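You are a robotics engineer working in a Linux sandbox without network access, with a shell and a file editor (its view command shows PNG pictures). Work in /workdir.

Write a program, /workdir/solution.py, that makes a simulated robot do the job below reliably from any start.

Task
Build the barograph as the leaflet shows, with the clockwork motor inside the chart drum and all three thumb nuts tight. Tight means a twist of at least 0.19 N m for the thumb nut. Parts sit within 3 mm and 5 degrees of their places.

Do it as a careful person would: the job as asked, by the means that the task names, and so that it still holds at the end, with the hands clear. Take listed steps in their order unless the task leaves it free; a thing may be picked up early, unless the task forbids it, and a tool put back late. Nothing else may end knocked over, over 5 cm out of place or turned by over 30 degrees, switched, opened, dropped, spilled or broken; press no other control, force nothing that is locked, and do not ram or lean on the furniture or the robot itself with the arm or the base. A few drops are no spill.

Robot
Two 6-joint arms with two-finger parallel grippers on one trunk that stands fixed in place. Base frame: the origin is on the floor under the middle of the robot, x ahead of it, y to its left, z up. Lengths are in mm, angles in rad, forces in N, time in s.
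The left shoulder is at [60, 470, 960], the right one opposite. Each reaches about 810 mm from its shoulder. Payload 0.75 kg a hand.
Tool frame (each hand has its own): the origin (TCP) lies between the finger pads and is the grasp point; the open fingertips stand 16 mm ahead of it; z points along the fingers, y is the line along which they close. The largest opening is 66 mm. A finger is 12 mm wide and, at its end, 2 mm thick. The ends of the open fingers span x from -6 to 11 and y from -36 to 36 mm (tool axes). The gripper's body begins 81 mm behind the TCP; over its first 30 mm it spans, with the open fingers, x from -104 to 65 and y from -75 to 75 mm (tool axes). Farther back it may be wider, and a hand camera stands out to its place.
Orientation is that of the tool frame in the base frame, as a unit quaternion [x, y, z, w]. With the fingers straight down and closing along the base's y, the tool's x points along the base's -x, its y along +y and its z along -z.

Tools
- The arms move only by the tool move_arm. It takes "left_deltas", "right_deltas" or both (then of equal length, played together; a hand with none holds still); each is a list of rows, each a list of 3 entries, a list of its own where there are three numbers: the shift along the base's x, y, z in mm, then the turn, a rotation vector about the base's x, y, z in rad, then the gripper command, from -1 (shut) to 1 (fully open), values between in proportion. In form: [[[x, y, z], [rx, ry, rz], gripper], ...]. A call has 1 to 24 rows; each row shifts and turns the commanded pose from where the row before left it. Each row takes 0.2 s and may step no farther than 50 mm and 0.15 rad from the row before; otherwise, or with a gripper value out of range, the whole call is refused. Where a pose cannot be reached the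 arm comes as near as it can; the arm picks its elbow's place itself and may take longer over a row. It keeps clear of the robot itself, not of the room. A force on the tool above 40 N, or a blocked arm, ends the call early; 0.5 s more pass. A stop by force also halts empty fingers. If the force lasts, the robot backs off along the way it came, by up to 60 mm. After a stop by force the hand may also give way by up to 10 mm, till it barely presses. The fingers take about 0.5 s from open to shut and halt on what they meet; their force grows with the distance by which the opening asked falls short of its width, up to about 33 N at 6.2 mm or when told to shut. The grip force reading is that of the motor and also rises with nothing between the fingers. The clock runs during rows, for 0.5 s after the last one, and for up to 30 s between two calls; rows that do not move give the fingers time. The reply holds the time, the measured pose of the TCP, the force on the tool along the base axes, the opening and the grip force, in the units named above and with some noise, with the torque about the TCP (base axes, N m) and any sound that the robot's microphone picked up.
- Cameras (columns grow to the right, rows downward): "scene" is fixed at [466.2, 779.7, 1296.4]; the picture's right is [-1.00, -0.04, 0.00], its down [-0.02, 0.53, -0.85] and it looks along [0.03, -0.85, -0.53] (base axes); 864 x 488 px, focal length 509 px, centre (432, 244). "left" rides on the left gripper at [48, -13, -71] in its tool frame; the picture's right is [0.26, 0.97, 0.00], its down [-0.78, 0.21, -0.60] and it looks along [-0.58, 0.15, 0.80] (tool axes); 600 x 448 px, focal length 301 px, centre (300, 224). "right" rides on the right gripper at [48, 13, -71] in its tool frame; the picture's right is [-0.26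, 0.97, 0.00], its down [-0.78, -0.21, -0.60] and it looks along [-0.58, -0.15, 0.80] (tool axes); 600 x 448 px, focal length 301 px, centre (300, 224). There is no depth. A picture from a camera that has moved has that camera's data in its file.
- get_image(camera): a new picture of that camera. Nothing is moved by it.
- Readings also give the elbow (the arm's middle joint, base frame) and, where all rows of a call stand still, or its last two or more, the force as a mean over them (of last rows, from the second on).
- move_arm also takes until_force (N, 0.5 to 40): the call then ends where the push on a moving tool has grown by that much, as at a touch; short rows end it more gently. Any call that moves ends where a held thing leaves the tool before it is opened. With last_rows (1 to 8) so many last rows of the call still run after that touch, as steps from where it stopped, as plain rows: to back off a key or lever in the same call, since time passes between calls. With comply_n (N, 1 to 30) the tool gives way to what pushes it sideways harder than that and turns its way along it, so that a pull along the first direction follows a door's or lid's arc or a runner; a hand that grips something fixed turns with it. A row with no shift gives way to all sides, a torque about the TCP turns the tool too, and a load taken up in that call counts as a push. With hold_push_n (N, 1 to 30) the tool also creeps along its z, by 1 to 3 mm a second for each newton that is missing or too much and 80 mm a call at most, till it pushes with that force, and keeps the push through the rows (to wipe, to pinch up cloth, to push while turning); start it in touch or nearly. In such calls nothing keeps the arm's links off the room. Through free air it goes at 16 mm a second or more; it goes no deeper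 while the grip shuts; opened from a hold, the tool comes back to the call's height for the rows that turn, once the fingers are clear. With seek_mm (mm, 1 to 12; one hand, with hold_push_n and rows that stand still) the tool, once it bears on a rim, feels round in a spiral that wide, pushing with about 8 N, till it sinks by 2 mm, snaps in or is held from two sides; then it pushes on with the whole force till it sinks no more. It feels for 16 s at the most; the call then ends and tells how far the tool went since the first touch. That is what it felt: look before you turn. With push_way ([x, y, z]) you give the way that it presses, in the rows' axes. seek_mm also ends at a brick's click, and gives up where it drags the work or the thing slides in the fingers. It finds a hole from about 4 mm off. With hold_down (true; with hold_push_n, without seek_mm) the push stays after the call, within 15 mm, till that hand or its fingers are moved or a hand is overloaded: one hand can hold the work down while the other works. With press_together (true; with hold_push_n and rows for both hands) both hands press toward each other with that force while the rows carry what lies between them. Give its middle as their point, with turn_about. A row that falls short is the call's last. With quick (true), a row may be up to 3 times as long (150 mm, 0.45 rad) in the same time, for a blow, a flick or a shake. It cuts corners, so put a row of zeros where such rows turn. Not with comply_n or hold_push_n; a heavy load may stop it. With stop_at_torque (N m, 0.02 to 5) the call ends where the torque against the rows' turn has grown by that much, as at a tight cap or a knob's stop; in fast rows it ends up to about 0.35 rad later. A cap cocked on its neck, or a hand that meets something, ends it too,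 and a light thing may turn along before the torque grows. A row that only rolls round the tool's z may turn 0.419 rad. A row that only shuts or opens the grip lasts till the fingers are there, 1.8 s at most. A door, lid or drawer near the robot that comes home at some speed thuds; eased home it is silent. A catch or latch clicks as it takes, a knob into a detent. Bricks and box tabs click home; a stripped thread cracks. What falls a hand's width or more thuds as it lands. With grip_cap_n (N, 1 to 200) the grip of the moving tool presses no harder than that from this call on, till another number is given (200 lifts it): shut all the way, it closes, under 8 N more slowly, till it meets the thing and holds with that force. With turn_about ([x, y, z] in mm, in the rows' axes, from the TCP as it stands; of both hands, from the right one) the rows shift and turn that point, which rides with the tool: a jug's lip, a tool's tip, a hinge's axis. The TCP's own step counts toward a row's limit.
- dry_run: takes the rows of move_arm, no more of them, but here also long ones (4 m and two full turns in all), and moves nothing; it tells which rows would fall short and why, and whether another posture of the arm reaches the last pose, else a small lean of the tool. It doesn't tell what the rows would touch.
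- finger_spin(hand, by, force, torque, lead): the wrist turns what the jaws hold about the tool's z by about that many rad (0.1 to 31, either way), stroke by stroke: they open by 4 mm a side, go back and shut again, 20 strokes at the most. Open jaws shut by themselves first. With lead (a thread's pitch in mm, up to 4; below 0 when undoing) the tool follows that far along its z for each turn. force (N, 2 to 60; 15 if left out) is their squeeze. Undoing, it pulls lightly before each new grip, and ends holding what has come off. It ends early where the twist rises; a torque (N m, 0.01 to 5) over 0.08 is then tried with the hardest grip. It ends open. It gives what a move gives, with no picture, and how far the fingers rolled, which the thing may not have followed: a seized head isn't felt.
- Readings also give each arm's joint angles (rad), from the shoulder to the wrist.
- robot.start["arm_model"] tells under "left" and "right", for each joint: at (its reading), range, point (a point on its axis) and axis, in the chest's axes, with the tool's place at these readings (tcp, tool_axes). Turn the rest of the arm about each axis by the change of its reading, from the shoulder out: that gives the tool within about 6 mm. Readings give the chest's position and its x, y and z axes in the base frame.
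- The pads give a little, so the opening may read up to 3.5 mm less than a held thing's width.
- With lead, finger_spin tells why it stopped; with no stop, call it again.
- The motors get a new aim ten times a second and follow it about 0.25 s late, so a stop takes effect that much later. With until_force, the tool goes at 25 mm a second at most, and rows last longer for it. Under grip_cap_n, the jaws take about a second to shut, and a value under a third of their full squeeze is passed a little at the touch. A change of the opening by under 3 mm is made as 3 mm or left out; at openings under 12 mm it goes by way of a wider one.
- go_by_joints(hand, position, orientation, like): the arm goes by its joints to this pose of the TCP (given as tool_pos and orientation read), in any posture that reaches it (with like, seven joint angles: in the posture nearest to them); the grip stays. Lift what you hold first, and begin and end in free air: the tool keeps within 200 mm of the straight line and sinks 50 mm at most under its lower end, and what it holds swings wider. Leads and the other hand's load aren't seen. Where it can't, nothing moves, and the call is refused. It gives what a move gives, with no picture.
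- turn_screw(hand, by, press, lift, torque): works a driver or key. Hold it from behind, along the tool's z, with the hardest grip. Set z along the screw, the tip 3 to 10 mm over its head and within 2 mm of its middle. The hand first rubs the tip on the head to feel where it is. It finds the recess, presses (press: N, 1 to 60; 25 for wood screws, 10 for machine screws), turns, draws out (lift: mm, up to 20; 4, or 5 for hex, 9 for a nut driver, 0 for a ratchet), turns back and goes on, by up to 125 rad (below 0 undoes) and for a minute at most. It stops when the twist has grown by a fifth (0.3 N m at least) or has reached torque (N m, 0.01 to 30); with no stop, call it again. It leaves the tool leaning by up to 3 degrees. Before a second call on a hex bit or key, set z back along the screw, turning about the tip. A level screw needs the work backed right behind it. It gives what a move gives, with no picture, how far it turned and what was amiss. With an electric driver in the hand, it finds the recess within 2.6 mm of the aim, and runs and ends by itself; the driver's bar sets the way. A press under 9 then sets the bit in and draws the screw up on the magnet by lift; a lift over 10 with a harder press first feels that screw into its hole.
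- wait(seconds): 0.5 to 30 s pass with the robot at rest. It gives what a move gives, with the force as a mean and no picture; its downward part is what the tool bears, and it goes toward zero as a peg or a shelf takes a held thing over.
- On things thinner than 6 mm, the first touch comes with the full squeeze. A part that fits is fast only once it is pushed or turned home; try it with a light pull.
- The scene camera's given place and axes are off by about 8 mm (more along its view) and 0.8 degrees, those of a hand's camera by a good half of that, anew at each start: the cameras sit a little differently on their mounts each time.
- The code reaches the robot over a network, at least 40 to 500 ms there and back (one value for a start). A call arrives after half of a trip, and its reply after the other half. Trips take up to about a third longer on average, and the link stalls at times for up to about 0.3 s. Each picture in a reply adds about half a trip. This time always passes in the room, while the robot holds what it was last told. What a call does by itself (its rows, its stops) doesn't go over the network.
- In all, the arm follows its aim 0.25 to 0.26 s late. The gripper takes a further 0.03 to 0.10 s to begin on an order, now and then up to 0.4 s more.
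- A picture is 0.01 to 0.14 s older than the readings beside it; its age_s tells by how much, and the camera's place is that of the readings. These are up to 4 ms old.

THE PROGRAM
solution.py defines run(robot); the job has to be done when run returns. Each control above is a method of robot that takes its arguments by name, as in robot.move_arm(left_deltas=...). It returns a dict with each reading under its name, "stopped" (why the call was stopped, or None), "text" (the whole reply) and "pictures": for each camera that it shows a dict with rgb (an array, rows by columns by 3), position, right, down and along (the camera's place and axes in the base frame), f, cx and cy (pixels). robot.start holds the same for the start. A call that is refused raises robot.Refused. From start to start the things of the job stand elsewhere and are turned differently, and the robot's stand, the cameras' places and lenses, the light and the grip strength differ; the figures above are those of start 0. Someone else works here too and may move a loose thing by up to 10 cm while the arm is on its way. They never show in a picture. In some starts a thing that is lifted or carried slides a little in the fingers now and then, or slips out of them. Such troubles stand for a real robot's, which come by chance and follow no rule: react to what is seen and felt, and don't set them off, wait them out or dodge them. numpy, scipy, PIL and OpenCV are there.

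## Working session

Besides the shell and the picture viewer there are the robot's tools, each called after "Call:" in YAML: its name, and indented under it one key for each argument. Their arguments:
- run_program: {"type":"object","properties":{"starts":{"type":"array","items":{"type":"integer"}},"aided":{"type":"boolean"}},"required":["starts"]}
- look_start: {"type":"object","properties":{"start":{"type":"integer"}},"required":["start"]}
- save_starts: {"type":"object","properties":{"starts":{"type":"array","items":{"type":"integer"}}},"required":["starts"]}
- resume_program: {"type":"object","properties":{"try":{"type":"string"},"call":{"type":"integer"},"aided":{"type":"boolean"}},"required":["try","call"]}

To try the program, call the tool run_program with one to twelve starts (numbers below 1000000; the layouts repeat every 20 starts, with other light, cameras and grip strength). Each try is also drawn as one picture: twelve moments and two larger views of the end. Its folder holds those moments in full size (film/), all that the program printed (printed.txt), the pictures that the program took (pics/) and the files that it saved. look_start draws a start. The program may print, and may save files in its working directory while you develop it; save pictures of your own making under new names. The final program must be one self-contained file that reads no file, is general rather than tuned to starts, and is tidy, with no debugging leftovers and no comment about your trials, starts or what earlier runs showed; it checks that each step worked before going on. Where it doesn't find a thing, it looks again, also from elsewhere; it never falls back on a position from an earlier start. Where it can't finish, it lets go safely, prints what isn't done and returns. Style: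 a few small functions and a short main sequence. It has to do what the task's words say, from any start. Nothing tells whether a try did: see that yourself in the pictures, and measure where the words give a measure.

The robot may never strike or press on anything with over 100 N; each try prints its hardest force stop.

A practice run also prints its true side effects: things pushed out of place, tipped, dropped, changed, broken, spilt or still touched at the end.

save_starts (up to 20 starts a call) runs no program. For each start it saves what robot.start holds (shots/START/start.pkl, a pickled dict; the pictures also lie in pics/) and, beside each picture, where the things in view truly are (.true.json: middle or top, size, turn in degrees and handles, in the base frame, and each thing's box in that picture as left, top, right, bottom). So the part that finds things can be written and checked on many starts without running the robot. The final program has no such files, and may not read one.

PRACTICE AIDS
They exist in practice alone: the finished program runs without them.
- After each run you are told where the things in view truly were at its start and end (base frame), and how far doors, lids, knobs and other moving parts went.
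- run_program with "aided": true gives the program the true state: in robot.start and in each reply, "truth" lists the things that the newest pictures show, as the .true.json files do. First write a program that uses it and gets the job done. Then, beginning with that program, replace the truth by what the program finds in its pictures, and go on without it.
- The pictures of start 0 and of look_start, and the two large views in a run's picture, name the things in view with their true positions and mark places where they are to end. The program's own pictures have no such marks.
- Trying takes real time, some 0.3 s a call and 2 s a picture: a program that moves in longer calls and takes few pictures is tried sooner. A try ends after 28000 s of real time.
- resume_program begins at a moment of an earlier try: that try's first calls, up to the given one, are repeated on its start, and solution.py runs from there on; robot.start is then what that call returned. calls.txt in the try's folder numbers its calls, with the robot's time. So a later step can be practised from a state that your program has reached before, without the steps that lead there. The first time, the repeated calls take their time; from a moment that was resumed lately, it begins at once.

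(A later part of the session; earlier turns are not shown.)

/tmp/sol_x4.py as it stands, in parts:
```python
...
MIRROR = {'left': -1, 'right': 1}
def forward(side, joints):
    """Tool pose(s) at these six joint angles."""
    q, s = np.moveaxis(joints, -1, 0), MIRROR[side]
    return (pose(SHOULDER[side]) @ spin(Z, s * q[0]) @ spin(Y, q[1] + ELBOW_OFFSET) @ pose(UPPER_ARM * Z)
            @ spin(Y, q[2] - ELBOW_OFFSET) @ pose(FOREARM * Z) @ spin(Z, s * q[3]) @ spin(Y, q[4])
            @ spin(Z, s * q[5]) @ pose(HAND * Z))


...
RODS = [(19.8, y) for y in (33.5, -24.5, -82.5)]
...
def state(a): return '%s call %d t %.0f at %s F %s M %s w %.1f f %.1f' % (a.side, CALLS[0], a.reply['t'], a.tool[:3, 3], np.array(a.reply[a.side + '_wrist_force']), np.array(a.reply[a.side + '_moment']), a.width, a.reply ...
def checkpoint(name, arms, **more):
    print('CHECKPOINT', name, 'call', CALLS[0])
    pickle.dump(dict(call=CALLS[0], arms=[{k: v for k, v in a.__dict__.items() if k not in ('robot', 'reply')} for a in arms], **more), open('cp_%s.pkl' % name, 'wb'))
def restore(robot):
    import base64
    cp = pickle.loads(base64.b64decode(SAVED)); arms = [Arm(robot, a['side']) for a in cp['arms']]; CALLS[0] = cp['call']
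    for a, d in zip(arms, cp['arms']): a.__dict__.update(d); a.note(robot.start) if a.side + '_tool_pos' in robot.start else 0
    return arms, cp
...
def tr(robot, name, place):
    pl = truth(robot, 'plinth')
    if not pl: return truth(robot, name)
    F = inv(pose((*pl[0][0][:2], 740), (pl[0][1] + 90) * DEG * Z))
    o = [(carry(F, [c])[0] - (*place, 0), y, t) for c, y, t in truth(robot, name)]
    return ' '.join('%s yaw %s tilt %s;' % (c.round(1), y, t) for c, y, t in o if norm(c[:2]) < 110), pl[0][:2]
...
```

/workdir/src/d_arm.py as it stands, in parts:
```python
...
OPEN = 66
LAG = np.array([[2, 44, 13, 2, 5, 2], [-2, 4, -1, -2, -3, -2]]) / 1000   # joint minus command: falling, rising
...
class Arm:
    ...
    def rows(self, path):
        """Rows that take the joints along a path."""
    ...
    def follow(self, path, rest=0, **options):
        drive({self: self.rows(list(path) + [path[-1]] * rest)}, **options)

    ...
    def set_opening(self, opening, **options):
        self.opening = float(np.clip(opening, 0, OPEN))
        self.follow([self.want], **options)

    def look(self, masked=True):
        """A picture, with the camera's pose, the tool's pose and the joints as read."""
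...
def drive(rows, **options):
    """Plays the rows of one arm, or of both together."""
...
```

```bash
cd /workdir; cat src/c_shapes.py src/d_arm.py src/e_cal.py
```

```text
# ---------------------------------------------------------------- the kit (origins: middle of the underside)

RODS = [(19.8, y) for y in (33.5, -24.5, -82.5)]
SPINDLE, WELL, POST = (3.2, 103.2), (45.3, -127.5), (-45.1, -104.4)
PLATE = 30
PLINTH = [block(76.2, 158.1, 6.2, 25.9, tint=RED), block(66.5, 147.6, 28.8, 29, (0.3, 0), tint=ON_RED),
          rod(13.5, PLATE, 38.3, RODS[1], 9.9), rod(35.7, PLATE, 32.8, SPINDLE, tint=DARK),
          rod(3.85, 33, 78.4, SPINDLE, show='top side'), rod(16, PLATE, 39, WELL),
          rod(8.2, PLATE, 56.3, POST), block(4.15, 4.15, 56.3, 67.7, POST)]
for place, height in zip(RODS, (144, 112, 144)):
    PLINTH += [rod(2.85, PLATE, height - 2, place, show='side'),
               rod(2.9, height - 2, height - 0.2, place, 1.8, show='top side')]
PLINTH += [rod(3, PLATE, 30.2, (x, y), show='top') for x in (-57.8, 57.8) for y in (-139.7, 139.7)]


def bore(radius, z, at=(0, 0), tint=DARK):
    return rod(radius, z, z + 0.1, at, tint=tint, show='top')


def lying(solid, place):
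    """A solid made along z, laid along y."""
    return Solid(carry(pose(place, -np.pi / 2 * X), solid.corners))


class Part:
    """A loose part: its shape, the width and height at which it is gripped, and where it was last seen."""

    def __init__(self, name, shape, width, grip, rest=8, long=False):
        self.name, self.shape, self.width, self.grip, self.rest, self.long = name, shape, width, grip, rest, long
        self.height = max(s.corners[:, 2].max() for s in shape)
        self.pose = None


def kit():
    """The loose parts, the easiest to recognise first."""
    return [Part('drum', [rod(33.2, 0, 74, show='side foot'), rod(33, 74, 79), rod(10.7, 80, 97)], 21, 89),
            Part('motor', [rod(28.9, 0, 31), rod(21, 31, 33, show='top'), rod(10.7, 33, 48), bore(3.9, 48)], 21, 42),
            *[Part('capsule', [rod(26, 0.2, 11), bore(3.5, 11.8)], 52, 6) for _ in range(5)],
            Part('beam', [block(10.9, 71.9, 0, 8, tint=DARK), bore(3.35, 8, (0, 58), ANY), bore(3.35, 8, (0, -58), ANY)],
                 22, 4, 16, True),
            *[Part('pillar', [rod(8.8, 0, 92), bore(3.3, 92)], 18, 76) for _ in range(2)],
            Part('pen', [block(8, 8, 0, 26), block(0.5, 101, 17, 24, (0, 109)), lying(rod(8.3, -42, -23), 21 * Z),
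                         lying(rod(1.7, -23, -8), 21 * Z)], 16, 16, 16, True),
            Part('bottle', [rod(11.7, 0, 28, show='side top'), rod(11.7, 28, 34, top_radius=7.2, show='side'),
                            rod(7.3, 35, 46)], 24, 22),
            *[Part('nut', [rod(12.75, 4.3, 13.7), bore(3.35, 13.9, tint=ANY)], 26, 10) for _ in range(3)]]


def fingers(opening, whole=False):
    """Both fingers in the tool's frame: their straight ends, or all that the hand's camera sees of them."""
    cuts = [[(-0.64, 9.2, 0, 1.9, 16.3), (-18.1, 19.9, 4.7, 23.6, -35)]]
    if whole:
        cuts += [[(-18.1, 19.9, 4.7, 23.6, -35), (-27, 33, 2, 50, -50), (-27, 33, 2, 50, -60)]]
    return [Solid([(x, side * (y + opening / 2), z) for x0, x1, y0, y1, z in piece for x in (x0, x1) for y in (y0, y1)],
                  DARK, 'top side') for piece in cuts for side in (1, -1)]



def hand(opening):
    """The room that the gripper takes up, in the tool's frame."""
    cuts = (-6, 11, 3, 16.3), (-33, 30, 42, -81)
    return [Solid([(x, side * (y + opening / 2), z) for x0, x1, y1, z in cuts for x in (x0, x1) for y in (0, y1)])
            for side in (1, -1)] + [block(38, 75, -200, -81), block(84.5, 36, -200, -81, (-19.5, 0)),
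                                    block(16, 30, -81, -68, (49, 0))]

# ---------------------------------------------------------------- one arm

OPEN = 66
LAG = np.array([[2, 44, 13, 2, 5, 2], [-2, 4, -1, -2, -3, -2]]) / 1000   # joint minus command: falling, rising


class Trouble(Exception):
    """A step did not work."""


class Arm:
    """An arm commanded joint by joint, so that each joint's friction can be allowed for."""

    def __init__(self, robot, side):
        self.robot, self.side = robot, side
        self.offsets, self.mount, self.given_mount = np.zeros(6), None, None
        self.opening, self.rising = OPEN, np.ones(6, bool)
        self.note(robot.start)

    def note(self, reply):
        self.reply, self.width = reply, reply[self.side + '_grip_width']
        self.read = pose(reply[self.side + '_tool_pos'], Rotation.from_quat(reply[self.side + '_orientation']).as_rotvec())
        self.joints = backward(self.side, self.read) + self.offsets
        self.tool = forward(self.side, self.joints)

    def reset_command(self):
        """In free air: sets the command to the pose as read, so that it is known again."""
        self.aim, self.want = self.joints - self.offsets, self.joints
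        self.peak = self.want
        self.note(self.robot.go_by_joints(hand=self.side, position=self.read[:3, 3].tolist(),
                                          orientation=Rotation.from_matrix(self.read[:3, :3]).as_quat().tolist(),
                                          like=list(self.reply[self.side + '_joint angles'])))

    def rows(self, path):
        """Rows that take the joints along a path."""
        rows, grip = [], 2 * self.opening / OPEN - 1
        for self.want in path:
            self.peak = np.where(self.rising == (self.want > self.peak), self.want, self.peak)
            turns = abs(self.want - self.peak) > 0.0015
            self.rising, self.peak = self.rising ^ turns, np.where(turns, self.want, self.peak)
            lag = np.where(self.rising, LAG[1], LAG[0])
            lag[1] *= norm(wrist(self.side, forward(self.side, self.want))[:2]) / 490
            aim = self.want - self.offsets - lag
            old, new = forward(self.side, np.array([self.aim, aim]))
            shift, turn = (new - old)[:3, 3], to_six(new @ inv(old))[3:]
            count = int(max(norm(shift) / 48, norm(turn) / 0.145)) + 1
            rows += [[(shift / count).tolist(), (turn / count).tolist(), grip]] * count
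            self.aim = aim
        return rows

    def line(self, goal, pace):
        """Joint path from where the tool is straight to a pose, at most `pace` mm a row, easing out."""
        self.want = self.peak = self.joints
        shift, turn = (goal - self.tool)[:3, 3], to_six(goal @ inv(self.tool))[3:]
        count = int(1.5 * max(norm(shift), 300 * norm(turn)) / pace) + 1
        return [backward(self.side, pose(self.tool[:3, 3] + t * shift, t * turn) @ pose(turn=to_six(self.tool)[3:]))
                for t in np.sin(np.arange(1, count + 1) / count * np.pi / 2)]

    def follow(self, path, rest=0, **options):
        drive({self: self.rows(list(path) + [path[-1]] * rest)}, **options)

    def go(self, goal, pace=45):
        """Moves through free air to within a few millimetres of a pose."""
        for _ in range(2):
            self.follow(self.line(goal, pace), rest=1)
            if norm((self.tool - goal)[:3, 3]) < 20:
                return
            print('   missed', self.tool[:3, 3], goal[:3, 3])
            self.reset_command()
        raise Trouble(f'the {self.side} arm does not get to {goal[:3, 3].round()}')

    def shift(self, by, pace=3):
        """Shifts the last command, so that joints that keep their way follow closely. Returns the shift made."""
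        tool, before, count = forward(self.side, self.want), self.tool, int(norm(by) / pace) + 1
        self.follow([backward(self.side, pose(np.multiply(by, k + 1) / count) @ tool) for k in range(count)], rest=1)
        return (self.tool - before)[:3, 3]

    def set_opening(self, opening, **options):
        self.opening = float(np.clip(opening, 0, OPEN))
        self.follow([self.want], **options)

    def look(self, masked=True):
        """A picture, with the camera's pose, the tool's pose and the joints as read."""
        picture = self.robot.get_image(camera=self.side)['pictures'][self.side]
        given = pose(picture['position'], Rotation.from_matrix(
            np.transpose([picture[k] for k in ('right', 'down', 'along')])).as_rotvec())
        if self.mount is None:
            self.mount = self.given_mount = inv(self.read) @ given
        view = View(picture)
        view.read = backward(self.side, given @ inv(self.given_mount))
        view.tool = forward(self.side, view.read + self.offsets)
        view.camera = view.tool @ self.mount
        if masked:
            self.hide_fingers(view)
        return view

    def hide_fingers(self, view):
        view.cover(fingers(self.width, whole=True), inv(self.mount), 3)

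    def viewpoint(self, target, heading, lean, distance, roll=0):
        """A tool pose that shows a point between the fingertips, from `distance` or as near as the arm reaches."""
        tool = tool_pose((0, 0, 0), MIRROR[self.side] * heading * DEG, lean * DEG) @ spin(Z, MIRROR[self.side] * roll * DEG)
        eye = (self.mount if self.mount is not None else pose((48, 0, -71)))[:3, 3]
        ray = tool[:3, :3] @ ((8, 0, 16) - eye)
        tool[:3, 3] = target - tool[:3, :3] @ eye - distance * ray / norm(ray)
        w = wrist(self.side, tool)
        tool[:2, 3] -= w[:2] * max(0, 1 - np.sqrt(585**2 - w[2]**2) / norm(w[:2]))
        return tool


def drive(rows, **options):
    """Plays the rows of one arm, or of both together."""
    count = max(map(len, rows.values()))
    for first in range(0, count, 24):
        robot = next(iter(rows)).robot
        reply = robot.move_arm(**{arm.side + '_deltas': (own + [[[0, 0, 0], [0, 0, 0], own[-1][2]]] * count)
                                  [first:min(first + 24, count)] for arm, own in rows.items()}, **options)
        for arm in rows:
            arm.note(reply)
            if reply['stopped']:
                arm.aim, arm.want, arm.peak = arm.joints - arm.offsets, arm.joints, arm.joints
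        if reply['stopped']:
            break


# ---------------------------------------------------------------- calibration on the plinth and the fingers

TABLE = 740
MOUNT_DOUBT = np.array([6, 6, 6, .008, .008, .008])
ARM_DOUBT = np.r_[.03, .01, .01, .06, .015, .035, MOUNT_DOUBT]
VIEWPOINTS = [(15, 28, 350, 0), (35, 20, 290, 20), (20, 40, 360, 60), (75, 45, 370, 60), (75, 20, 300, -20),
              (75, 25, 320, -40), (10, 35, 390, -60)]   # heading, lean, distance, roll


def doubt(*sigmas):
    return np.diag(np.square(sigmas))


def park(arm):
    arm.go(tool_pose((330, -MIRROR[arm.side] * 400, 1000), 0, 10 * DEG))


class Calibration:
    """Least squares for the plinth's place and heading, and each arm's joint offsets and camera mount."""

    def __init__(self, arms):
        self.arms, self.sightings = arms, []
        self.prior = np.r_[45, 60, 0.08, ARM_DOUBT, ARM_DOUBT]
        self.x, self.spread = np.zeros(27), np.diag(self.prior**2)

    def plinth(self, x):
        return pose((565 + x[0], -50 + x[1], TABLE), x[2] * Z)

    def expect(self, x, arm, joints):
        """The pose in the arm's camera of the plinth (or, without joints, of the fingers)."""
        own = x[3 + 12 * self.arms.index(arm):][:12]
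        mount = from_six(own[6:]) @ arm.given_mount
        return inv(mount) if joints is None else inv(forward(arm.side, joints + own[:6]) @ mount) @ self.plinth(x)

    def misfits(self, x):
        return [root @ to_six(back @ self.expect(x, arm, joints)) for arm, joints, back, root in self.sightings]

    def add(self, view, arm, shape, joints, noise):
        guess = self.expect(self.x, arm, joints)
        slope = np.array([to_six(inv(guess) @ self.expect(self.x + 1e-5 * e, arm, joints)) for e in np.eye(27)]) / 1e-5
        for seed in range(3):
            found, spread, share = view.fit(shape, guess, 2 * slope.T @ self.spread @ slope + 9 * noise, True, seed)
            if share > 0.4:
                self.sightings.append((arm, joints, inv(found), inv(np.linalg.cholesky(2 * spread + noise))))
                self.solve()
                return True
        return False

    def solve(self):
        result = least_squares(lambda x: np.concatenate(self.misfits(x) + [x / self.prior]), self.x,
                               loss='soft_l1', f_scale=2, x_scale=self.prior, max_nfev=12)
        self.x, self.spread = result.x, inv(result.jac.T @ result.jac)
        for arm, own in zip(self.arms, self.x[3:].reshape(2, 12)):
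            if arm.given_mount is not None:
                arm.offsets, arm.mount = own[:6], from_six(own[6:]) @ arm.given_mount
                arm.note(arm.reply)


def calibrate(arms):
    """Looks at the plinth from several sides with each hand. Returns the plinth's pose."""
    fit = Calibration(arms)
    for arm in arms:
        seen = 0
        for heading, lean, distance, roll in VIEWPOINTS:
            arm.go(arm.viewpoint(fit.plinth(fit.x)[:3, 3] + 50 * Z, heading, lean, distance, roll))
            arm.follow([arm.want])
            view = arm.look(masked=False)
            if seen < 3:
                fit.add(view, arm, fingers(arm.width), None, doubt(.15, .15, .15, .002, .002, .002))
            arm.hide_fingers(view)
            seen += fit.add(view, arm, PLINTH, view.read, doubt(.4, .4, .4, .0015, .0015, .0015))
        park(arm)
    return fit
```

```bash
cd /workdir; cat src/f_plan.py src/g_work.py; cat dev/hook.py dev/mk.sh dev/o.sh dev/tru.py
```

```text
# ---------------------------------------------------------------- choosing how to hold things

REACH = 592
PAD = np.array([3, 0, 10.])     # the point of the tool that is set on a part's grip point
HEADINGS, LEANS = np.arange(-120, 121, 5) * DEG, np.arange(0, 53, 2.5) * DEG


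def grip_pose(point, heading, lean):
    tool = spin(Z, heading) @ spin(Y, np.pi - np.asarray(lean))
    tool[..., :3, 3] = point - tool[..., :3, :3] @ PAD
    return tool


def within_reach(side, tool):
    """The pose, drawn in toward the shoulder as far as the arm needs."""
    w = wrist(side, tool)
    return pose(-w * [1, 1, 0] * max(0, 1 - np.sqrt(REACH**2 - w[2]**2) / norm(w[:2]))) @ tool


def surface(things):
    """Points on the things, in the base frame."""
    return np.vstack([carry(t.pose, np.vstack([s.corners, s.edges[:, :3]])) for t in things for s in t.shape])


def grip_costs(side, point, rise, opening, obstacles, headings):
    """For each lean and heading, how awkward it is to move straight between `point` and `rise` above it."""
    tools = grip_pose(point, headings[None], LEANS[:, None])
    near = obstacles[(norm((obstacles - point)[:, :2], axis=1) < 220) & (obstacles[:, 2] > point[2] - 12)]
    near = np.unique((near / 2).round() * 2, axis=0)
    solids, room = hand(opening), np.full(tools.shape[:2], 12.)
    stretch = np.max([norm(wrist(side, pose(up * Z) @ tools), axis=-1) for up in (0, rise)], 0)
    for index in zip(*np.nonzero(stretch < REACH + 8)):
        points = carry(inv(tools[index]), near)
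        room[index] = min([(points @ s.planes[:, :3].T + s.planes[:, 3]).max(1).min(initial=12) for s in solids]
                          + [carry(tools[index], s.corners)[:, 2].min() - TABLE - 14 for s in solids[2:]])
    _, _, _, roll, pitch, twist = np.moveaxis(abs(backward(side, tools)), -1, 0)
    return (np.where(stretch < REACH + 8, (stretch - REACH + 12).clip(0)**2 / 40, np.inf) + (12 - room)**2 / 6
            + 4 * LEANS[:, None] + twist + 100 * (0.5 - pitch).clip(0) + 100 * (roll - 1.7).clip(0))


def best_grip(side, point, rise, opening, obstacles, headings=HEADINGS):
    costs = grip_costs(side, point, rise, opening, obstacles, headings)
    lean, heading = np.unravel_index(costs.argmin(), costs.shape)
    return grip_pose(point, headings[heading], LEANS[lean]), costs.min()


# ---------------------------------------------------------------- seeing, picking and fitting one part

TRAVEL = TABLE + 160    # a height above all that stands on the table


def raised(tool, height):
    return pose(max(0, height - tool[2, 3]) * Z) @ tool


def travel(arm, goal, hanging=20):
    """Up, across above everything, and to a pose; `hanging` is how far the load reaches below the tool."""
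    for tool in (arm.tool, goal):
        tool = within_reach(arm.side, raised(tool, TRAVEL + hanging))
        if norm(tool - arm.tool) > 12:
            arm.go(tool, 30)
    arm.go(goal, 20)


def locate(view, thing, spread, others=(), wide=False):
    """Refits a thing's pose to a picture. Returns the share of its outline that was found."""
    hiding = [Solid(carry(inv(thing.pose) @ t.pose, s.corners), show='') for t in others for s in t.shape]
    found, _, share = view.fit(thing.shape + hiding, inv(view.camera) @ thing.pose, spread, wide)
    if share > 0.3:
        thing.pose = view.camera @ found
    return share


def upright(frame):
    return pose(frame[:3, 3], np.arctan2(frame[1, 0], frame[0, 0]) * Z)


class Bench:
    """Both arms, the plinth and the parts."""

    def __init__(self, arms, plinth, parts):
        self.arms, self.plinth, self.parts, self.fitted = arms, plinth, parts, []

    def obstacles(self, but):
        return surface([t for t in self.parts + [self.plinth] if t is not but])

    def grip_point(self, part, frame, lean):
        lowest = 8 * np.sin(lean) + 6.3 * np.cos(lean) + 1.5 - (part.rest - 8)
        return frame[:3, 3] + max(part.grip, lowest) * Z

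    def plan(self, arm, part, release, rise):
        """One lean for picking and setting down, so that the part stays upright, and a heading for each."""
        obstacles, tables, choices = self.obstacles(part), [], []
        for frame, up, opening in ((part.pose, 40, part.width + 20), (release, rise, part.width + 8)):
            across = np.arctan2(frame[1, 0], frame[0, 0]) + MIRROR[arm.side] * np.pi / 2
            choices.append(np.array([across]) if part.long else HEADINGS)
            tables.append(grip_costs(arm.side, self.grip_point(part, frame, 0.6), up, min(opening, OPEN), obstacles, choices[-1]))
        total = sum(t.min(1) for t in tables)
        best = total.argmin()
        return total[best], LEANS[best], *(c[t[best].argmin()] for c, t in zip(choices, tables))

    def pick(self, arm, part, lean, heading):
        """Grips a part and lifts it. Returns its pose in the tool's frame."""
        def goal(up):
            return pose(up * Z) @ grip_pose(self.grip_point(part, part.pose, lean), heading, lean)

        arm.opening = OPEN
        travel(arm, goal(part.height - part.grip + 35))
        for up in (part.height - part.grip + 18, 8):
            view = arm.look()
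            locate(view, part, doubt(4, 4, 1.5, .005, .005, .04 * part.long), wide=True)
            part.pose = upright(part.pose)
            arm.opening = min(OPEN, part.width + 20)
            arm.shift((goal(up) - arm.tool)[:3, 3], 6)
        for up in (3, 0):
            arm.shift((goal(up) - arm.tool)[:3, 3])
        print('  grip error', (arm.tool - goal(0))[:3, 3])
        held = inv(arm.tool) @ part.pose
        held[1, 3] = 0
        arm.set_opening(0)
        print('  lift', arm.shift(12 * Z), arm.shift(20 * Z))
        return held

    def measure(self, arm, part, held, wide=False):
        """Finds the held part and the plinth in one picture. Returns the part's pose in the tool's frame."""
        view = arm.look()
        part.pose = view.tool @ held
        locate(view, part, doubt(2, 2, 2, .03, .03, .03 * part.long) / (1 if wide else 4), wide=wide)
        view.cover(part.shape, inv(view.camera) @ part.pose, 3)
        locate(view, self.plinth, doubt(2, 2, 1.5, .005, .005, .008), self.fitted, wide)
        return inv(view.tool) @ part.pose

    def line_up(self, arm, part, held, heading, lean, place, entry):
        """Brings the held part's underside just over `place` at height `entry` on the plinth."""
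        def goal(up):
            mouth = self.plinth.pose @ pose((*place, entry + up))
            if not part.long:
                mouth = pose(mouth[:3, 3], to_six(upright(grip_pose(0, heading, lean) @ held))[3:])
            return upright(mouth) @ inv(held)

        outward = (goal(0)[:3, 3] - SHOULDER[arm.side]) * [1, 1, 0]
        slant = Z + (0.15 * outward + 0.25 * np.cross(Z, outward)) / norm(outward)
        travel(arm, pose(38 * slant) @ goal(2), norm(held[:3, 3]))
        held = self.measure(arm, part, held, True)
        arm.go(pose(26 * slant) @ goal(2), 4)
        for up in (15, 8, 3.5, 0, None):
            held = self.measure(arm, part, held)
            off = part.pose[:3, 3] - carry(self.plinth.pose, [(*place, entry + 2)])[0]
            print('  off', off, 'err', off - off[2] * slant, 'tilt', (inv(self.plinth.pose) @ part.pose)[:2, 2] / DEG, 'held', held[:3, 3])
            if up is not None:
                arm.shift(up * slant - off, 2)
        return held, off[2] + 2

# ---- development hooks
import sys, pickle, time, re
SEEN = set()
np.set_printoptions(precision=2, suppress=True, linewidth=200)
LOG = []; COUNT = [0]; CALLS = [0]
def draw(v, shape, T, txt=''):
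    im = v.rgb[..., ::-1].copy(); im[v.free == 0] = im[v.free == 0] * .8 + [30, 0, 0]
    e = outline(shape, inv(T)[:3, 3]); at, n, w = v.project(e, T); off, cl, fr = v.nearest_edges(at, n, e[:, 7], 2)
    for i, p in enumerate(at):
        if np.abs(p).max() < 2000: cv2.circle(im, tuple(np.rint(p * 8).astype(int).tolist()), 5, (255, 255, 0) if not fr[i] else (0, 255, 0) if abs(off[i]) < .8 and cl[i] > .3 else (0, 0, 255), -1, cv2.LINE_AA, 3)
    im = im[::-1, ::-1].copy(); cv2.putText(im, txt, (4, 14), 0, .5, (0, 255, 255)); return im
_fit = View.fit
def _fit2(self, shape, frame, spread, *a, **k):
    out = _fit(self, shape, frame, spread, *a, **k); COUNT[0] += 1
    who = sys._getframe(1).f_code.co_name
    print('   fit %03d pic %d %s n=%d share %.2f moved' % (COUNT[0], self.number, who, len(shape), out[2]), to_six(inv(frame) @ out[0]) * [1, 1, 1, 57, 57, 57], 'sd', np.sqrt(np.diag(out[1])) * [1, 1, 1, 57, 57, 57])
    cv2.imwrite('fit%03d.jpg' % COUNT[0], draw(self, shape, out[0], '%d %s %.2f' % (COUNT[0], who, out[2])))
    return out
View.fit = _fit2
_look = Arm.look
def _look2(self, *a, **k):
    v = _look(self, *a, **k); v.number = len(LOG)
    LOG.append(dict(kind='pic', side=self.side, png=cv2.imencode('.png', v.rgb)[1], camera=v.camera, tool=v.tool, mount=self.mount, width=self.width, read=v.read, truth=self.robot.truth, call=CALLS[0]))
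    return v
Arm.look = _look2
class Spy:
    def __init__(s, robot): s.r, s.start, s.Refused, s.truth = robot, robot.start, robot.Refused, robot.start.get('truth')
    def __getattr__(s, name):
        def call(**kw):
            rep = getattr(s.r, name)(**kw); CALLS[0] += 1
            if name == 'get_image': s.truth = rep.get('truth')
            if rep.get('stopped'): print('   STOPPED', CALLS[0], rep['stopped'])
            new = set()
            for l in rep.get('text', '').split('\n'):
                key = re.sub(r'[-+0-9.,\[\] ]+', ' ', l)
                if any(w in l.lower() for w in ('sound', 'thud', 'click', 'crack', 'hear', 'short', 'reach')) or (name != 'get_image' and SEEN and key not in SEEN and 'mean force' not in l and 'joints allow' not in l): print('   TEXT', CALLS[0], l[:400])
                new.add(key)
            if name == 'move_arm': SEEN.update(new)
            return rep
        return call
def truth(robot, name):
    t = robot.truth; t = t['things'] if isinstance(t, dict) else t
    return [(x['centre'], x['yaw'], x['tilt']) for x in t or [] if name in x['name']]
def state(a): return '%s call %d t %.0f at %s F %s M %s w %.1f f %.1f' % (a.side, CALLS[0], a.reply['t'], a.tool[:3, 3], np.array(a.reply[a.side + '_wrist_force']), np.array(a.reply[a.side + '_moment']), a.width, a.reply[a.side + '_finger_force'])
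def checkpoint(name, arms, **more):
    print('CHECKPOINT', name, 'call', CALLS[0])
    pickle.dump(dict(call=CALLS[0], arms=[{k: v for k, v in a.__dict__.items() if k not in ('robot', 'reply')} for a in arms], **more), open('cp_%s.pkl' % name, 'wb'))
def restore(robot):
    import base64
    cp = pickle.loads(base64.b64decode(SAVED)); arms = [Arm(robot, a['side']) for a in cp['arms']]; CALLS[0] = cp['call']
    for a, d in zip(arms, cp['arms']): a.__dict__.update(d); a.note(robot.start) if a.side + '_tool_pos' in robot.start else 0
    return arms, cp
def run(robot):
    sys.stdout = open('out.txt', 'w'); t0 = time.time(); c0 = time.process_time()
    try: main(Spy(robot))
    except Exception:
        import traceback; traceback.print_exc(file=sys.stdout)
    finally:
        print('real %.0f s cpu %.0f s calls %d pics %d' % (time.time() - t0, time.process_time() - c0, CALLS[0], len(LOG)))
        pickle.dump(LOG, open('log.pkl', 'wb')); sys.stdout.close(); sys.stdout = sys.__stdout__
NAMES = dict(drum='drum', motor='motor', capsule='capsule', beam='beam', pillar='pillar', pen='pen arm', bottle='bottle', nut='nut')
def true_parts(things, shift):
    parts = kit(); left = list(things)
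    for p in parts:
        t = next(t for t in left if NAMES[p.name] in t['name']); left.remove(t)
        p.pose = pose((t['centre'][0] + shift[0], t['centre'][1] + shift[1], 740 + p.rest), (t['yaw'] + 90) * DEG * Z)
        if p.name == 'pen': p.pose = p.pose @ pose((-3, -83, 0))
    return parts
def tr(robot, name, place):
    pl = truth(robot, 'plinth')
    if not pl: return truth(robot, name)
    F = inv(pose((*pl[0][0][:2], 740), (pl[0][1] + 90) * DEG * Z))
    o = [(carry(F, [c])[0] - (*place, 0), y, t) for c, y, t in truth(robot, name)]
    return ' '.join('%s yaw %s tilt %s;' % (c.round(1), y, t) for c, y, t in o if norm(c[:2]) < 110), pl[0][:2]
#!/bin/bash
# usage: mk.sh experiment.py [checkpoint.pkl]
cd /workdir; cat src/[a-y]_*.py dev/hook.py $1 > solution.py
if [ -n "$2" ]; then echo "SAVED='$(base64 -w0 $2)'" >> solution.py; fi
python3 -m py_compile solution.py && wc -l solution.py
#!/bin/bash
d=${1:-$(ls -d /workdir/runs/* | tail -1)}; grep -v '^   fit' $d/out.txt | sed 's/np.float64//g; s/  */ /g' | cut -c1-${W:-200}
import json,sys
d=json.load(open('/workdir/shots/%s/pics/000_scene.true.json'%sys.argv[1])); d=d['things'] if isinstance(d,dict) else d
print('TRUE =',[dict(name=t['name'],centre=t['centre'],yaw=t['yaw']) for t in d])
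```

```bash
cd /workdir; cat dev/x2.py dev/x3.py dev/x4.py dev/x6.py; cat dev/lib.py
```

```text
def up(tool, z):
    t = tool.copy(); t[2, 3] = max(z, t[2, 3]); return t
def main(robot):
    arms = [Arm(robot, s) for s in ('left', 'right')]; L, R = arms
    for a in arms: a.reset_command(); park(a)
    fit = calibrate(arms); P = fit.plinth(fit.x)
    print('plinth', to_six(P), truth(robot, 'plinth')); print(fit.x[3:].reshape(2, 12) * np.r_[[57.3] * 6, 1, 1, 1, [57.3] * 3]); print(np.array([norm(m) for m in fit.misfits(fit.x)]))
    checkpoint('cal', arms, P=P)
    for a in arms:
        m = MIRROR[a.side]
        a.go(tool_pose((300, -m * 200, 1000), m * 30 * DEG, 10 * DEG)); a.follow([a.want]); a.look()
        for x, h, l, d in ((-20, 0, 10, 380), (60, 35, 15, 380), (60, -30, 15, 380), (130, 0, 25, 380)):
            a.go(a.viewpoint(P[:3, 3] + (x, -m * 335, 10), h, l, d)); a.follow([a.want]); a.look()
        park(a)
    checkpoint('survey', arms, P=P)
    pl = Part('plinth', PLINTH, 0, 0); pl.pose = P
    obs = surface([pl]); holds = {}
    for a, at, z in ((L, SPINDLE, 58), (R, POST, 46)):
        pt = carry(P, [[*at, z]])[0]
        holds[a], c = best_grip(a.side, pt, 40, 40, obs[norm((obs - pt)[:, :2], axis=1) > 12]); print(a.side, c, holds[a][:3, 2])
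        a.go(within_reach(a.side, up(holds[a], 930))); a.set_opening(40); a.go(pose(40 * Z) @ holds[a], 25, within=3); a.go(holds[a], 10, within=2); print(state(a))
    for a in arms: a.set_opening(0); print(state(a)); a.look()
    goals = {a: pose((-100, 0, 0)) @ a.tool for a in arms}; start = {a: a.tool for a in arms}
    n = 22
    drive({a: a.rows([backward(a.side, pose((-100 * (k + 1) / n, 0, 0)) @ start[a]) for k in range(n)] + [backward(a.side, goals[a])] * 2) for a in arms})
    for a in arms: print(state(a), 'left to go', (goals[a] - a.tool)[:3, 3])
    aims = dict(goals)
    for k in range(3):
        for a in arms: aims[a] = pose(0.7 * (goals[a] - a.tool)[:3, 3] * [1, 1, 0]) @ aims[a]
        drive({a: a.rows([backward(a.side, aims[a])] * 3) for a in arms})
        for a in arms: print(state(a), 'left to go', (goals[a] - a.tool)[:3, 3])
    drive({a: a.rows([a.joints] * 2) for a in arms})
    for a in arms: print(state(a))
    for a in arms: a.set_opening(40); print(state(a))
    for a in arms: a.go(within_reach(a.side, up(a.tool, 930)), 20); a.look(); print(truth(robot, 'plinth')); a.set_opening(66); park(a)
    checkpoint('pulled', arms, P=pose((-100, 0, 0)) @ P)
def up(tool, z):
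    t = tool.copy(); t[2, 3] = max(z, t[2, 3]); return t
def main(robot):
    arms, cp = restore(robot); L, R = arms; P = cp['P']
    pl = Part('plinth', PLINTH, 0, 0); pl.pose = P
    obs = surface([pl]); holds = {}
    for a, at, z in ((L, SPINDLE, 50), (R, POST, 44)):
        pt = carry(P, [[*at, z]])[0]
        holds[a], c = best_grip(a.side, pt, 40, 40, obs[norm((obs - pt)[:, :2], axis=1) > 12], MIRROR[a.side] * np.array([80, 85, 90]) * DEG); print(a.side, c, holds[a][:3, 2])
        a.go(within_reach(a.side, up(holds[a], 930))); a.set_opening(40); a.go(pose(40 * Z) @ holds[a], 25, within=3); a.go(holds[a], 10, within=2); print(state(a))
    for a in arms: a.set_opening(0); print(state(a)); a.look()
    checkpoint('held', arms, P=P)
    start = {a: a.tool for a in arms}; bias = {a: np.zeros(6) for a in arms}
    for k in list(range(1, 21)) + [20, 20]:
        goal = {a: backward(a.side, pose((-5 * k, 0, 0)) @ start[a]) for a in arms}
        drive({a: a.rows([goal[a] + bias[a]] * 2) for a in arms})
        for a in arms:
            print(k, state(a), 'err', (a.tool - start[a])[:3, 3] + (5 * k, 0, 0), 'q', ((a.joints - goal[a]) * 1000).round(), (bias[a] * 1000).round())
            bias[a] = 0.9 * bias[a] + 0.3 * (goal[a] - a.joints)
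        if a.reply['stopped']: break
    drive({a: a.rows([a.joints] * 2) for a in arms})
    for a in arms: print(state(a))
    for a in arms: a.set_opening(40); print(state(a))
    for a in arms: a.go(within_reach(a.side, up(a.tool, 930)), 20); a.look(); print(truth(robot, 'plinth')); a.set_opening(66); park(a)
    checkpoint('pulled', arms, P=pose((-100, 0, 0)) @ P)
def mount(b, robot, arm, part, place, seat, entry, release=None):
    release = seat if release is None else max(seat, release)
    cost, lean, h0, h1 = b.plan(arm, part, b.plinth.pose @ pose((*place, release)), entry + 30 - release)
    print('==', part.name, 'cost %.1f lean %.0f h %.0f %.0f' % (cost, lean / DEG, h0 / DEG, h1 / DEG))
    held = b.pick(arm, part, lean, h0); print(' picked', state(arm), held[:3, 3])
    assert arm.width > 5
    held, up = b.line_up(arm, part, held, h1, lean, place, entry)
    s = arm.shift(-(up + 8) * Z, 1.5); print(' sank %s of %.1f' % (s, up + 8), state(arm))
    if part.name == 'nut': return
    s2 = arm.shift(-(entry - 8 - release + 2) * Z, 4); print(' sank %s of %.1f' % (s2, entry - 8 - release + 2), state(arm))
    arm.set_opening(part.width + 10); print(' open', state(arm))
    arm.shift((entry - release + 30) * Z, 12)
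    part.pose = b.plinth.pose @ pose((*place, seat)); b.fitted.append(part)
    v = arm.look(); print(tr(robot, NAMES[part.name], place))
def main(robot):
    import json
    arms, cp = restore(robot); L, R = arms
    pl = Part('plinth', PLINTH, 0, 0); pl.pose = cp['P']
    b = Bench(arms, pl, true_parts(TRUE, (7, 0)))
    g = lambda n: [p for p in b.parts if p.name == n]
    R.go(R.viewpoint(pl.pose[:3, 3] + 50 * Z, 35, 20, 290)); locate(R.look(), pl, doubt(5, 5, 1, .003, .003, .03), wide=True); pl.pose = upright(pl.pose); print(to_six(pl.pose))
    mount(b, robot, R, g('bottle')[0], WELL, 30, 39); travel(R, tool_pose((330, -400, 1000), 0, 10 * DEG))
    for i, c in enumerate(g('capsule')): mount(b, robot, L, c, RODS[1], 38.3 + 12 * i, 112, 80)
    travel(L, tool_pose((330, 400, 1000), 0, 10 * DEG))
    checkpoint('caps', arms, P=pl.pose, poses=[p.pose for p in b.parts], fitted=[b.parts.index(p) for p in b.fitted])
    mount(b, robot, R, g('nut')[0], RODS[1], 98, 112)
    R.look(); print(tr(robot, 'nut', RODS[1]))
    checkpoint('nut', arms, P=pl.pose, poses=[p.pose for p in b.parts], fitted=[b.parts.index(p) for p in b.fitted])
def main(robot):
    arms, cp = restore(robot); L, R = arms; a = R
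    def show(t): a.look(); print(t, state(a), tr(robot, 'nut', RODS[1]))
    Mz = lambda: np.dot(a.reply['right_moment'], a.tool[:3, 2])
    centre = carry(a.tool, [[7.34, 0, 20.5]])[0] + 9 * Z
    a.set_opening(40); a.shift(25 * Z); a.reset_command(); show('released')
    out = np.arctan2(*(centre - SHOULDER['right'])[1::-1]); P = np.array([1.5, 0, 11])
    for lean in np.arange(0, 30) * DEG:
        T = tool_pose(0 * X, out, lean); T[:3, 3] = centre - T[:3, :3] @ P
        if norm(wrist('right', T)) < 598: break
    print('lean', lean / DEG)
    a.go(within_reach('right', pose(25 * Z) @ T), 10)
    for up in (12, 5, 0): a.shift((T - a.tool)[:3, 3] + up * Z)
    print('err', (a.tool - T)[:3, 3]); show('at')
    checkpoint('spin', arms)
    e5 = np.eye(6)[5]
    def roll(to, **k): a.follow([a.want + (to - a.want[5]) * e5], **k)
    a.opening = 36
    for stroke in range(16):
        roll(-2.0); a.set_opening(0, grip_cap_n=10); log = []
        for to in (-1.2, -.4, .4, 1.2, 2.0):
            roll(to); log.append('%.2f/%.0f/%.1f' % (Mz(), norm(a.reply['right_wrist_force'][:2]), a.width))
            if abs(Mz()) > .13: break
        tight = abs(Mz()) > .13
        a.set_opening(36); print(log); show(stroke)
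        if stroke % 3 == 2: a.shift(-1.8 * Z)
        if tight: break
    checkpoint('seated', arms)
import sys,pickle,time,glob
for f in sorted(glob.glob('/workdir/src/[a-y]_*.py')): exec(compile(open(f).read(),f,'exec'))
np.set_printoptions(precision=2,suppress=True,linewidth=200)
def pics(run): return [e for e in pickle.load(open('/workdir/runs/'+run+'/log.pkl','rb')) if e['kind']=='pic']
def cam_of(pic):
    T=np.eye(4); T[:3,:3]=Rotation.from_matrix(np.array([pic['right'],pic['down'],pic['along']]).T).as_matrix(); T[:3,3]=pic['position']; return T
def mont(ims,cols,out='/tmp/m.png'):
    ims=list(ims); h=max(i.shape[0] for i in ims); w=max(i.shape[1] for i in ims)
    ims=[np.pad(i,((0,h-i.shape[0]),(0,w-i.shape[1]),(0,0))) for i in ims]
    while len(ims)%cols: ims.append(ims[0]*0)
    cv2.imwrite(out,np.vstack([np.hstack(ims[i:i+cols]) for i in range(0,len(ims),cols)]))
def draw(v,shape,T,s=1,im=None,crop=None,txt='',flip=True):
    if im is None:
        im=v.rgb[...,::-1].copy(); im[v.free==0]=im[v.free==0]*.7+[40,0,0]
        im=cv2.resize(im,None,fx=s,fy=s,interpolation=cv2.INTER_CUBIC)
    e=outline(shape,inv(T)[:3,3]); at,n,w=v.project(e,T); off,cl,fr=v.nearest_edges(at,n,e[:,7],2)
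    for i,p in enumerate(at):
        if np.abs(p).max()<2000: cv2.circle(im,tuple(np.rint(((p+.5)*s-.5)*8).astype(int).tolist()),7,(255,255,0) if not fr[i] else (0,255,0) if abs(off[i])<.8 and cl[i]>.3 else (0,0,255),-1,cv2.LINE_AA,3)
    if crop:
        c=((at.min(0)+at.max(0))/2*s).clip(0,[600*s,448*s]).astype(int); im=np.pad(im,((crop,crop),(crop,crop),(0,0)))[c[1]:c[1]+2*crop,c[0]:c[0]+2*crop]
    if flip: im=im[::-1,::-1].copy()
    if txt: cv2.putText(im,txt,(4,14),0,.5,(0,255,255))
    return im
MOUNT={'left':pose((48.4,-12.3,-70.9),(-.543,-.419,1.263)),'right':pose((48.2,12.3,-70.7),(-.4476,-.583,1.7585))}
def views(run):
    o=[]
    for e in pickle.load(open('/workdir/runs/'+run+'/log.pkl','rb')):
        if e['kind']!='pic': continue
        o.append(e)
    return o
def view(e,hide=True):
    v=View(dict(rgb=cv2.imdecode(e['png'],1),f=301.,cx=300.,cy=224.)); v.__dict__.update({k:e[k] for k in('camera','tool','read')})
    if hide: v.cover(fingers(e['width'],True),inv(e['mount']),3)
    return v
```

View /workdir/start0/pics/000_scene.png

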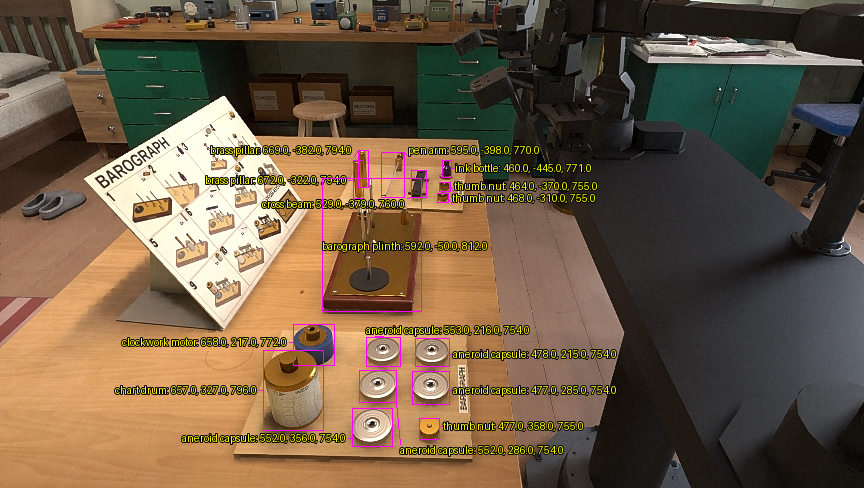

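```bash
cd /workdir; W=260 dev/o.sh runs/018_start1 | head -60; ls runs/018_start1 runs/018_start1/pics | head -40; cat dev/tune.py
```

```text
released right call 356 t 580 at [522.27 -27.56 886.27] F [-1.5 -1. 2.9] M [ 0.11 -0.05 0. ] w 39.9 f 0.1 ('[ 0.8 -0.9 111. ] yaw -35.0 tilt 0;', ([494.0, 0.0, 812.0], -89.0))
lean 14.999999999999998
err [-0.51 0.59 -1.55]
at right call 361 t 587 at [520.22 -25.99 861.95] F [3.5 3.3 3.6] M [-0.11 0.19 0. ] w 39.9 f 0.1 ('[ 0.8 -0.9 111. ] yaw -35.0 tilt 0;', ([494.0, 0.0, 812.0], -89.0))
CHECKPOINT spin call 361
['-0.09/8/25.6', '-0.03/14/25.0', '-0.07/5/24.8', '-0.13/8/25.4', '-0.07/14/25.4']
0 right call 370 t 604 at [521.61 -26.58 857.41] F [12. 11.1 6.4] M [-0.27 0.23 -0.01] w 36.5 f 0.5 ('[ 0.2 -0.5 110. ] yaw 95.0 tilt 0;', ([494.0, -1.0, 812.0], -90.0))
 TEXT 371 right hand out of reach, approached as far as the arm can: row 8 (row 8: joint 6 at its end (1 is at the shoulder); short by 1.0 mm and 0.052 rad)
 TEXT 373 right hand out of reach, approached as far as the arm can: row 1 (row 1: joint 6 at its end (1 is at the shoulder); short by 1.0 mm and 0.122 rad)
 TEXT 374 right hand out of reach, approached as far as the arm can: row 1 (row 1: joint 6 at its end (1 is at the shoulder); short by 1.0 mm and 0.122 rad)
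 TEXT 375 right hand out of reach, approached as far as the arm can: row 1 (row 1: joint 6 at its end (1 is at the shoulder); short by 1.0 mm and 0.122 rad)
 TEXT 376 right hand out of reach, approached as far as the arm can: row 1 (row 1: joint 6 at its end (1 is at the shoulder); short by 1.0 mm and 0.122 rad)
 TEXT 377 right hand out of reach, approached as far as the arm can: row 1 (row 1: joint 6 at its end (1 is at the shoulder); short by 1.0 mm and 0.122 rad)
['-0.02/17/25.0', '-0.08/15/25.0', '-0.01/7/24.8', '-0.06/10/24.8', '-0.09/5/24.8']
1 right call 379 t 613 at [519.69 -27.65 854.09] F [10. 8.8 2.8] M [-0.15 0.12 0.02] w 35.7 f 0.0 ('[ 0.2 -0.5 110. ] yaw 94.0 tilt 0;', ([494.0, -1.0, 812.0], -90.0))
 TEXT 380 right hand out of reach, approached as far as the arm can: row 1 (row 1: joint 6 at its end (1 is at the shoulder); short by 6.0 mm and 0.14 rad)
 TEXT 382 right hand out of reach, approached as far as the arm can: row 1 (row 1: joint 6 at its end (1 is at the shoulder); short by 1.0 mm and 0.122 rad)
 TEXT 383 right hand out of reach, approached as far as the arm can: row 1 (row 1: joint 6 at its end (1 is at the shoulder); short by 1.0 mm and 0.122 rad)
 TEXT 384 right hand out of reach, approached as far as the arm can: row 1 (row 1: joint 6 at its end (1 is at the shoulder); short by 1.0 mm and 0.122 rad)
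 TEXT 385 right hand out of reach, approached as far as the arm can: row 1 (row 1: joint 6 at its end (1 is at the shoulder); short by 1.0 mm and 0.122 rad)
 TEXT 386 right hand out of reach, approached as far as the arm can: row 1 (row 1: joint 6 at its end (1 is at the shoulder); short by 1.0 mm and 0.122 rad)
['-0.05/2/24.8', '-0.08/10/24.8', '-0.05/13/25.0', '-0.03/18/25.0', '-0.02/17/25.0']
2 right call 388 t 621 at [519.77 -27.85 859.14] F [-3. -2.8 0.1] M [-0.11 0.18 0.03] w 35.9 f 0.0 ('[ 0.2 -0.5 110. ] yaw 92.0 tilt 0;', ([494.0, -1.0, 812.0], -90.0))
 TEXT 390 right hand out of reach, approached as far as the arm can: row 1 (row 1: joint 6 at its end (1 is at the shoulder); short by 1.0 mm and 0.14 rad)
 TEXT 392 right hand out of reach, approached as far as the arm can: row 1 (row 1: joint 6 at its end (1 is at the shoulder); short by 1.0 mm and 0.122 rad)
 TEXT 393 right hand out of reach, approached as far as the arm can: row 1 (row 1: joint 6 at its end (1 is at the shoulder); short by 1.0 mm and 0.122 rad)
 TEXT 394 right hand out of reach, approached as far as the arm can: row 1 (row 1: joint 6 at its end (1 is at the shoulder); short by 1.0 mm and 0.122 rad)
 TEXT 395 right hand out of reach, approached as far as the arm can: row 1 (row 1: joint 6 at its end (1 is at the shoulder); short by 1.0 mm and 0.122 rad)
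 TEXT 396 right hand out of reach, approached as far as the arm can: row 1 (row 1: joint 6 at its end (1 is at the shoulder); short by 1.0 mm and 0.122 rad)
['-0.02/11/24.8', '-0.07/16/24.8', '-0.07/17/24.8', '-0.09/19/25.0', '-0.06/21/24.8']
3 right call 398 t 630 at [518.86 -27.65 854.46] F [-0.5 -0.8 1.2] M [-0.12 0.17 -0.02] w 35.7 f 0.1 ('[ 0.2 -0.5 110. ] yaw 91.0 tilt 0;', ([494.0, -1.0, 812.0], -90.0))
 TEXT 399 right hand out of reach, approached as far as the arm can: row 1 (row 1: joint 6 at its end (1 is at the shoulder); short by 10.0 mm and 0.157 rad)
 TEXT 401 right hand out of reach, approached as far as the arm can: row 1 (row 1: joint 6 at its end (1 is at the shoulder); short by 1.0 mm and 0.122 rad)
 TEXT 402 right hand out of reach, approached as far as the arm can: row 1 (row 1: joint 6 at its end (1 is at the shoulder); short by 1.0 mm and 0.122 rad)
 TEXT 403 right hand out of reach, approached as far as the arm can: row 1 (row 1: joint 6 at its end (1 is at the shoulder); short by 1.0 mm and 0.122 rad)
 TEXT 404 right hand out of reach, approached as far as the arm can: row 1 (row 1: joint 6 at its end (1 is at the shoulder); short by 1.0 mm and 0.122 rad)
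 TEXT 405 right hand out of reach, approached as far as the arm can: row 1 (row 1: joint 6 at its end (1 is at the shoulder); short by 1.0 mm and 0.122 rad)
['-0.08/6/24.8', '-0.10/7/24.8', '-0.06/19/24.8', '-0.10/20/24.8', '-0.14/19/24.8']
4 right call 407 t 638 at [518.71 -27.42 854.6 ] F [-9.5 -8.4 0.1] M [ 0.07 -0.23 -0.02] w 35.7 f 0.0 ('[ 0.2 -0.5 110. ] yaw 90.0 tilt 0;', ([494.0, -1.0, 812.0], -90.0))
CHECKPOINT seated call 407
real 271 s cpu 0 s calls 407 pics 7
runs/018_start1:
calls.txt
cp_seated.pkl
cp_spin.pkl
film
film.png
log.pkl
out.txt
pics
printed.txt
solution.py

runs/018_start1/pics:
404_right.json
404_right.png
408_right.json
408_right.png
413_right.json
413_right.png
422_right.json
422_right.png
432_right.json
432_right.png
441_right.json
441_right.png
451_right.json
451_right.png
461_right.json
461_right.png
from lib import *
def build(spec,tag=False):
    o=[]
    for i,(name,k,x,y,hx,hy,z0,z1,kw) in enumerate(spec):
        kw=dict(kw)
        if kw.pop('lying',0): s=Solid([(x+hx*np.cos(a),y+b*hy,(z0+z1)/2+(z1-z0)/2*np.sin(a)) for a in np.arange(24)*np.pi/12 for b in(-1,1)],**kw)
        else: s=rod(hx,z0,z1,(x,y),hy,**kw) if k!='b' else block(hx,hy,z0,z1,(x,y),**kw)
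        if tag: s.edges[:,10]+=i/1000
        o.append(s)
    return o
def tune(spec,views,reaches=(4,3,3,2,2),prior=1.,free_pose=None,show=True):
    """views: list of [View,T]; returns new spec. free_pose: 6 sigmas, each view's pose is free by that much"""
    spec=[list(s) for s in spec]; n=len(spec)
    for reach in reaches:
        S=build(spec,True); A=np.array([s[2:8] for s in spec],float); kind=np.array([s[1] for s in spec]); D=[]
        for v,T in views:
            e=outline(S,inv(T)[:3,3]); at,nr,w=v.project(e,T); off,cl,fr=v.nearest_edges(at,nr,e[:,7],reach)
            i=np.rint(e[:,7]%1*1000).astype(int); a=A[i]; P=e[:,:3]
            g=np.stack([((v.pixels(carry(T,P+.01*d))-at)*nr).sum(1)/.01 for d in np.eye(3)],1)
            t=((P[:,2]-a[:,4])/(a[:,5]-a[:,4])).clip(0,1); rel=P[:,:2]-a[:,:2]; rad=(g[:,:2]*rel).sum(1)/norm(rel,axis=1); k=kind[i]
            Jl=np.c_[g[:,0],g[:,1],np.where(k=='b',g[:,0]*rel[:,0]/a[:,2],np.where(k=='c',rad*(1-t),rad)),np.where(k=='b',g[:,1]*rel[:,1]/a[:,3],np.where(k=='c',rad*t,0)),g[:,2]*(1-t),g[:,2]*t]
            J=np.zeros((len(e),6*n)); J[np.arange(len(e))[:,None],6*i[:,None]+np.arange(6)]=Jl
            Jp=np.c_[g,np.cross(P,g)]*(0 if free_pose is None else np.array(free_pose))
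            D.append([J,Jp,off,w*cl*fr,i,w*fr,np.zeros(6)])
        x=np.zeros(6*n)
        for _ in range(6):
            H=np.eye(6*n)*prior; b=0*x; keep=[]
            for d in D:
                J,Jp,off,w,i,_,y=d; W=w/(1+((off-J@x-Jp@y)/(.4*reach))**2)**2
                Hp=inv(Jp.T@(Jp*W[:,None])+np.eye(6)); C=J.T@(Jp*W[:,None]); bp=Jp.T@(W*off)
                H+=J.T@(J*W[:,None])-C@Hp@C.T; b+=J.T@(W*off)-C@Hp@bp; keep.append((Hp,C,bp,W))
            x=np.linalg.solve(H,b)
            for d,(Hp,C,bp,W) in zip(D,keep): d[6]=Hp@(bp-C.T@x)
        if free_pose is not None:
            for d,vw in zip(D,views): vw[1]=vw[1]@from_six(d[6]*free_pose)
        A+=x.reshape(n,6)
        for s,a in zip(spec,A):
            if s[1]=='r': a[3]=a[2]
            if a[5]<a[4]+.05: a[4]=a[5]-.05
            s[2:8]=a.tolist()
    sd=np.sqrt(np.diag(inv(H))).reshape(n,6)
    if show:
        for j,s in enumerate(spec):
            q=sum(k[3][d[4]==j].sum() for d,k in zip(D,keep)); tot=sum(d[5][d[4]==j].sum() for d in D)
            print('%-8s'%s[0],' '.join('%7.2f%s'%(a,'?' if e>.3 else ' ') for a,e in zip(s[2:8],sd[j])),'q %.2f of %d'%(q/(tot+1e-9),tot))
    return spec
```

```bash
cd /workdir; python3 - <<'E'
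s=open('src/d_arm.py').read()
s=s.replace('''    def rows(self, path):
        """Rows that take the joints along a path."""''','''    def rows(self, path, steady=False):
        """Rows that take the joints along a path; `steady` aims mid-way in their friction, to stay put under knocks."""''')
s=s.replace("lag = np.where(self.rising, LAG[1], LAG[0])","lag = LAG.mean(0) if steady else np.where(self.rising, LAG[1], LAG[0])")
s=s.replace('''    def set_opening(self, opening, **options):
        self.opening = float(np.clip(opening, 0, OPEN))
        self.follow([self.want], **options)
''','''    def set_opening(self, opening, **options):
        self.opening = float(np.clip(opening, 0, OPEN))
        drive({self: [[[0, 0, 0], [0, 0, 0], 2 * self.opening / OPEN - 1]]}, **options)

    def roll(self, to, pace=0.4, **options):
        """Turns the last joint alone."""
        by = to - self.want[5]
        count, axis = int(abs(by) / pace) + 1, MIRROR[self.side] * forward(self.side, self.aim)[:3, 2]
        self.aim, self.want, self.peak = (q + by * np.eye(6)[5] for q in (self.aim, self.want, self.peak))
        drive({self: [[[0, 0, 0], (axis * by / count).tolist(), 2 * self.opening / OPEN - 1]] * count}, **options)
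''')
open('src/d_arm.py','w').write(s)
E
cat > dev/x6.py <<'E'
def main(robot):
    arms, cp = restore(robot); L, R = arms; a = R
    def show(t): a.look(); print(t, state(a), 'q5 %.2f' % a.joints[5], tr(robot, 'nut', RODS[1]))
    Mz = lambda: np.dot(a.reply['right_moment'], a.tool[:3, 2])
    a.opening = 36
    home = a.joints.copy()
    drive({a: a.rows([home] * 2, steady=True)}); show('steady')
    for stroke in range(14):
        a.roll(-2.4); m0 = Mz(); a.set_opening(0, grip_cap_n=10); w = a.width; m1 = Mz()
        a.roll(2.4, 0.21, stop_at_torque=0.15); st = a.reply['stopped']
        print('  ', state(a), 'Mz %.2f %.2f %.2f w %.1f' % (m0, m1, Mz(), w), 'q5 %.2f' % a.joints[5])
        if st: print(a.reply['text'])
        a.set_opening(36); show(stroke)
        if st:
            q = home.copy(); q[5] = a.joints[5]
            drive({a: a.rows([q] * 2, steady=True)})
    checkpoint('seated', arms)
E
dev/mk.sh dev/x6.py runs/018_start1/cp_spin.pkl
```

```text
745 solution.py
```

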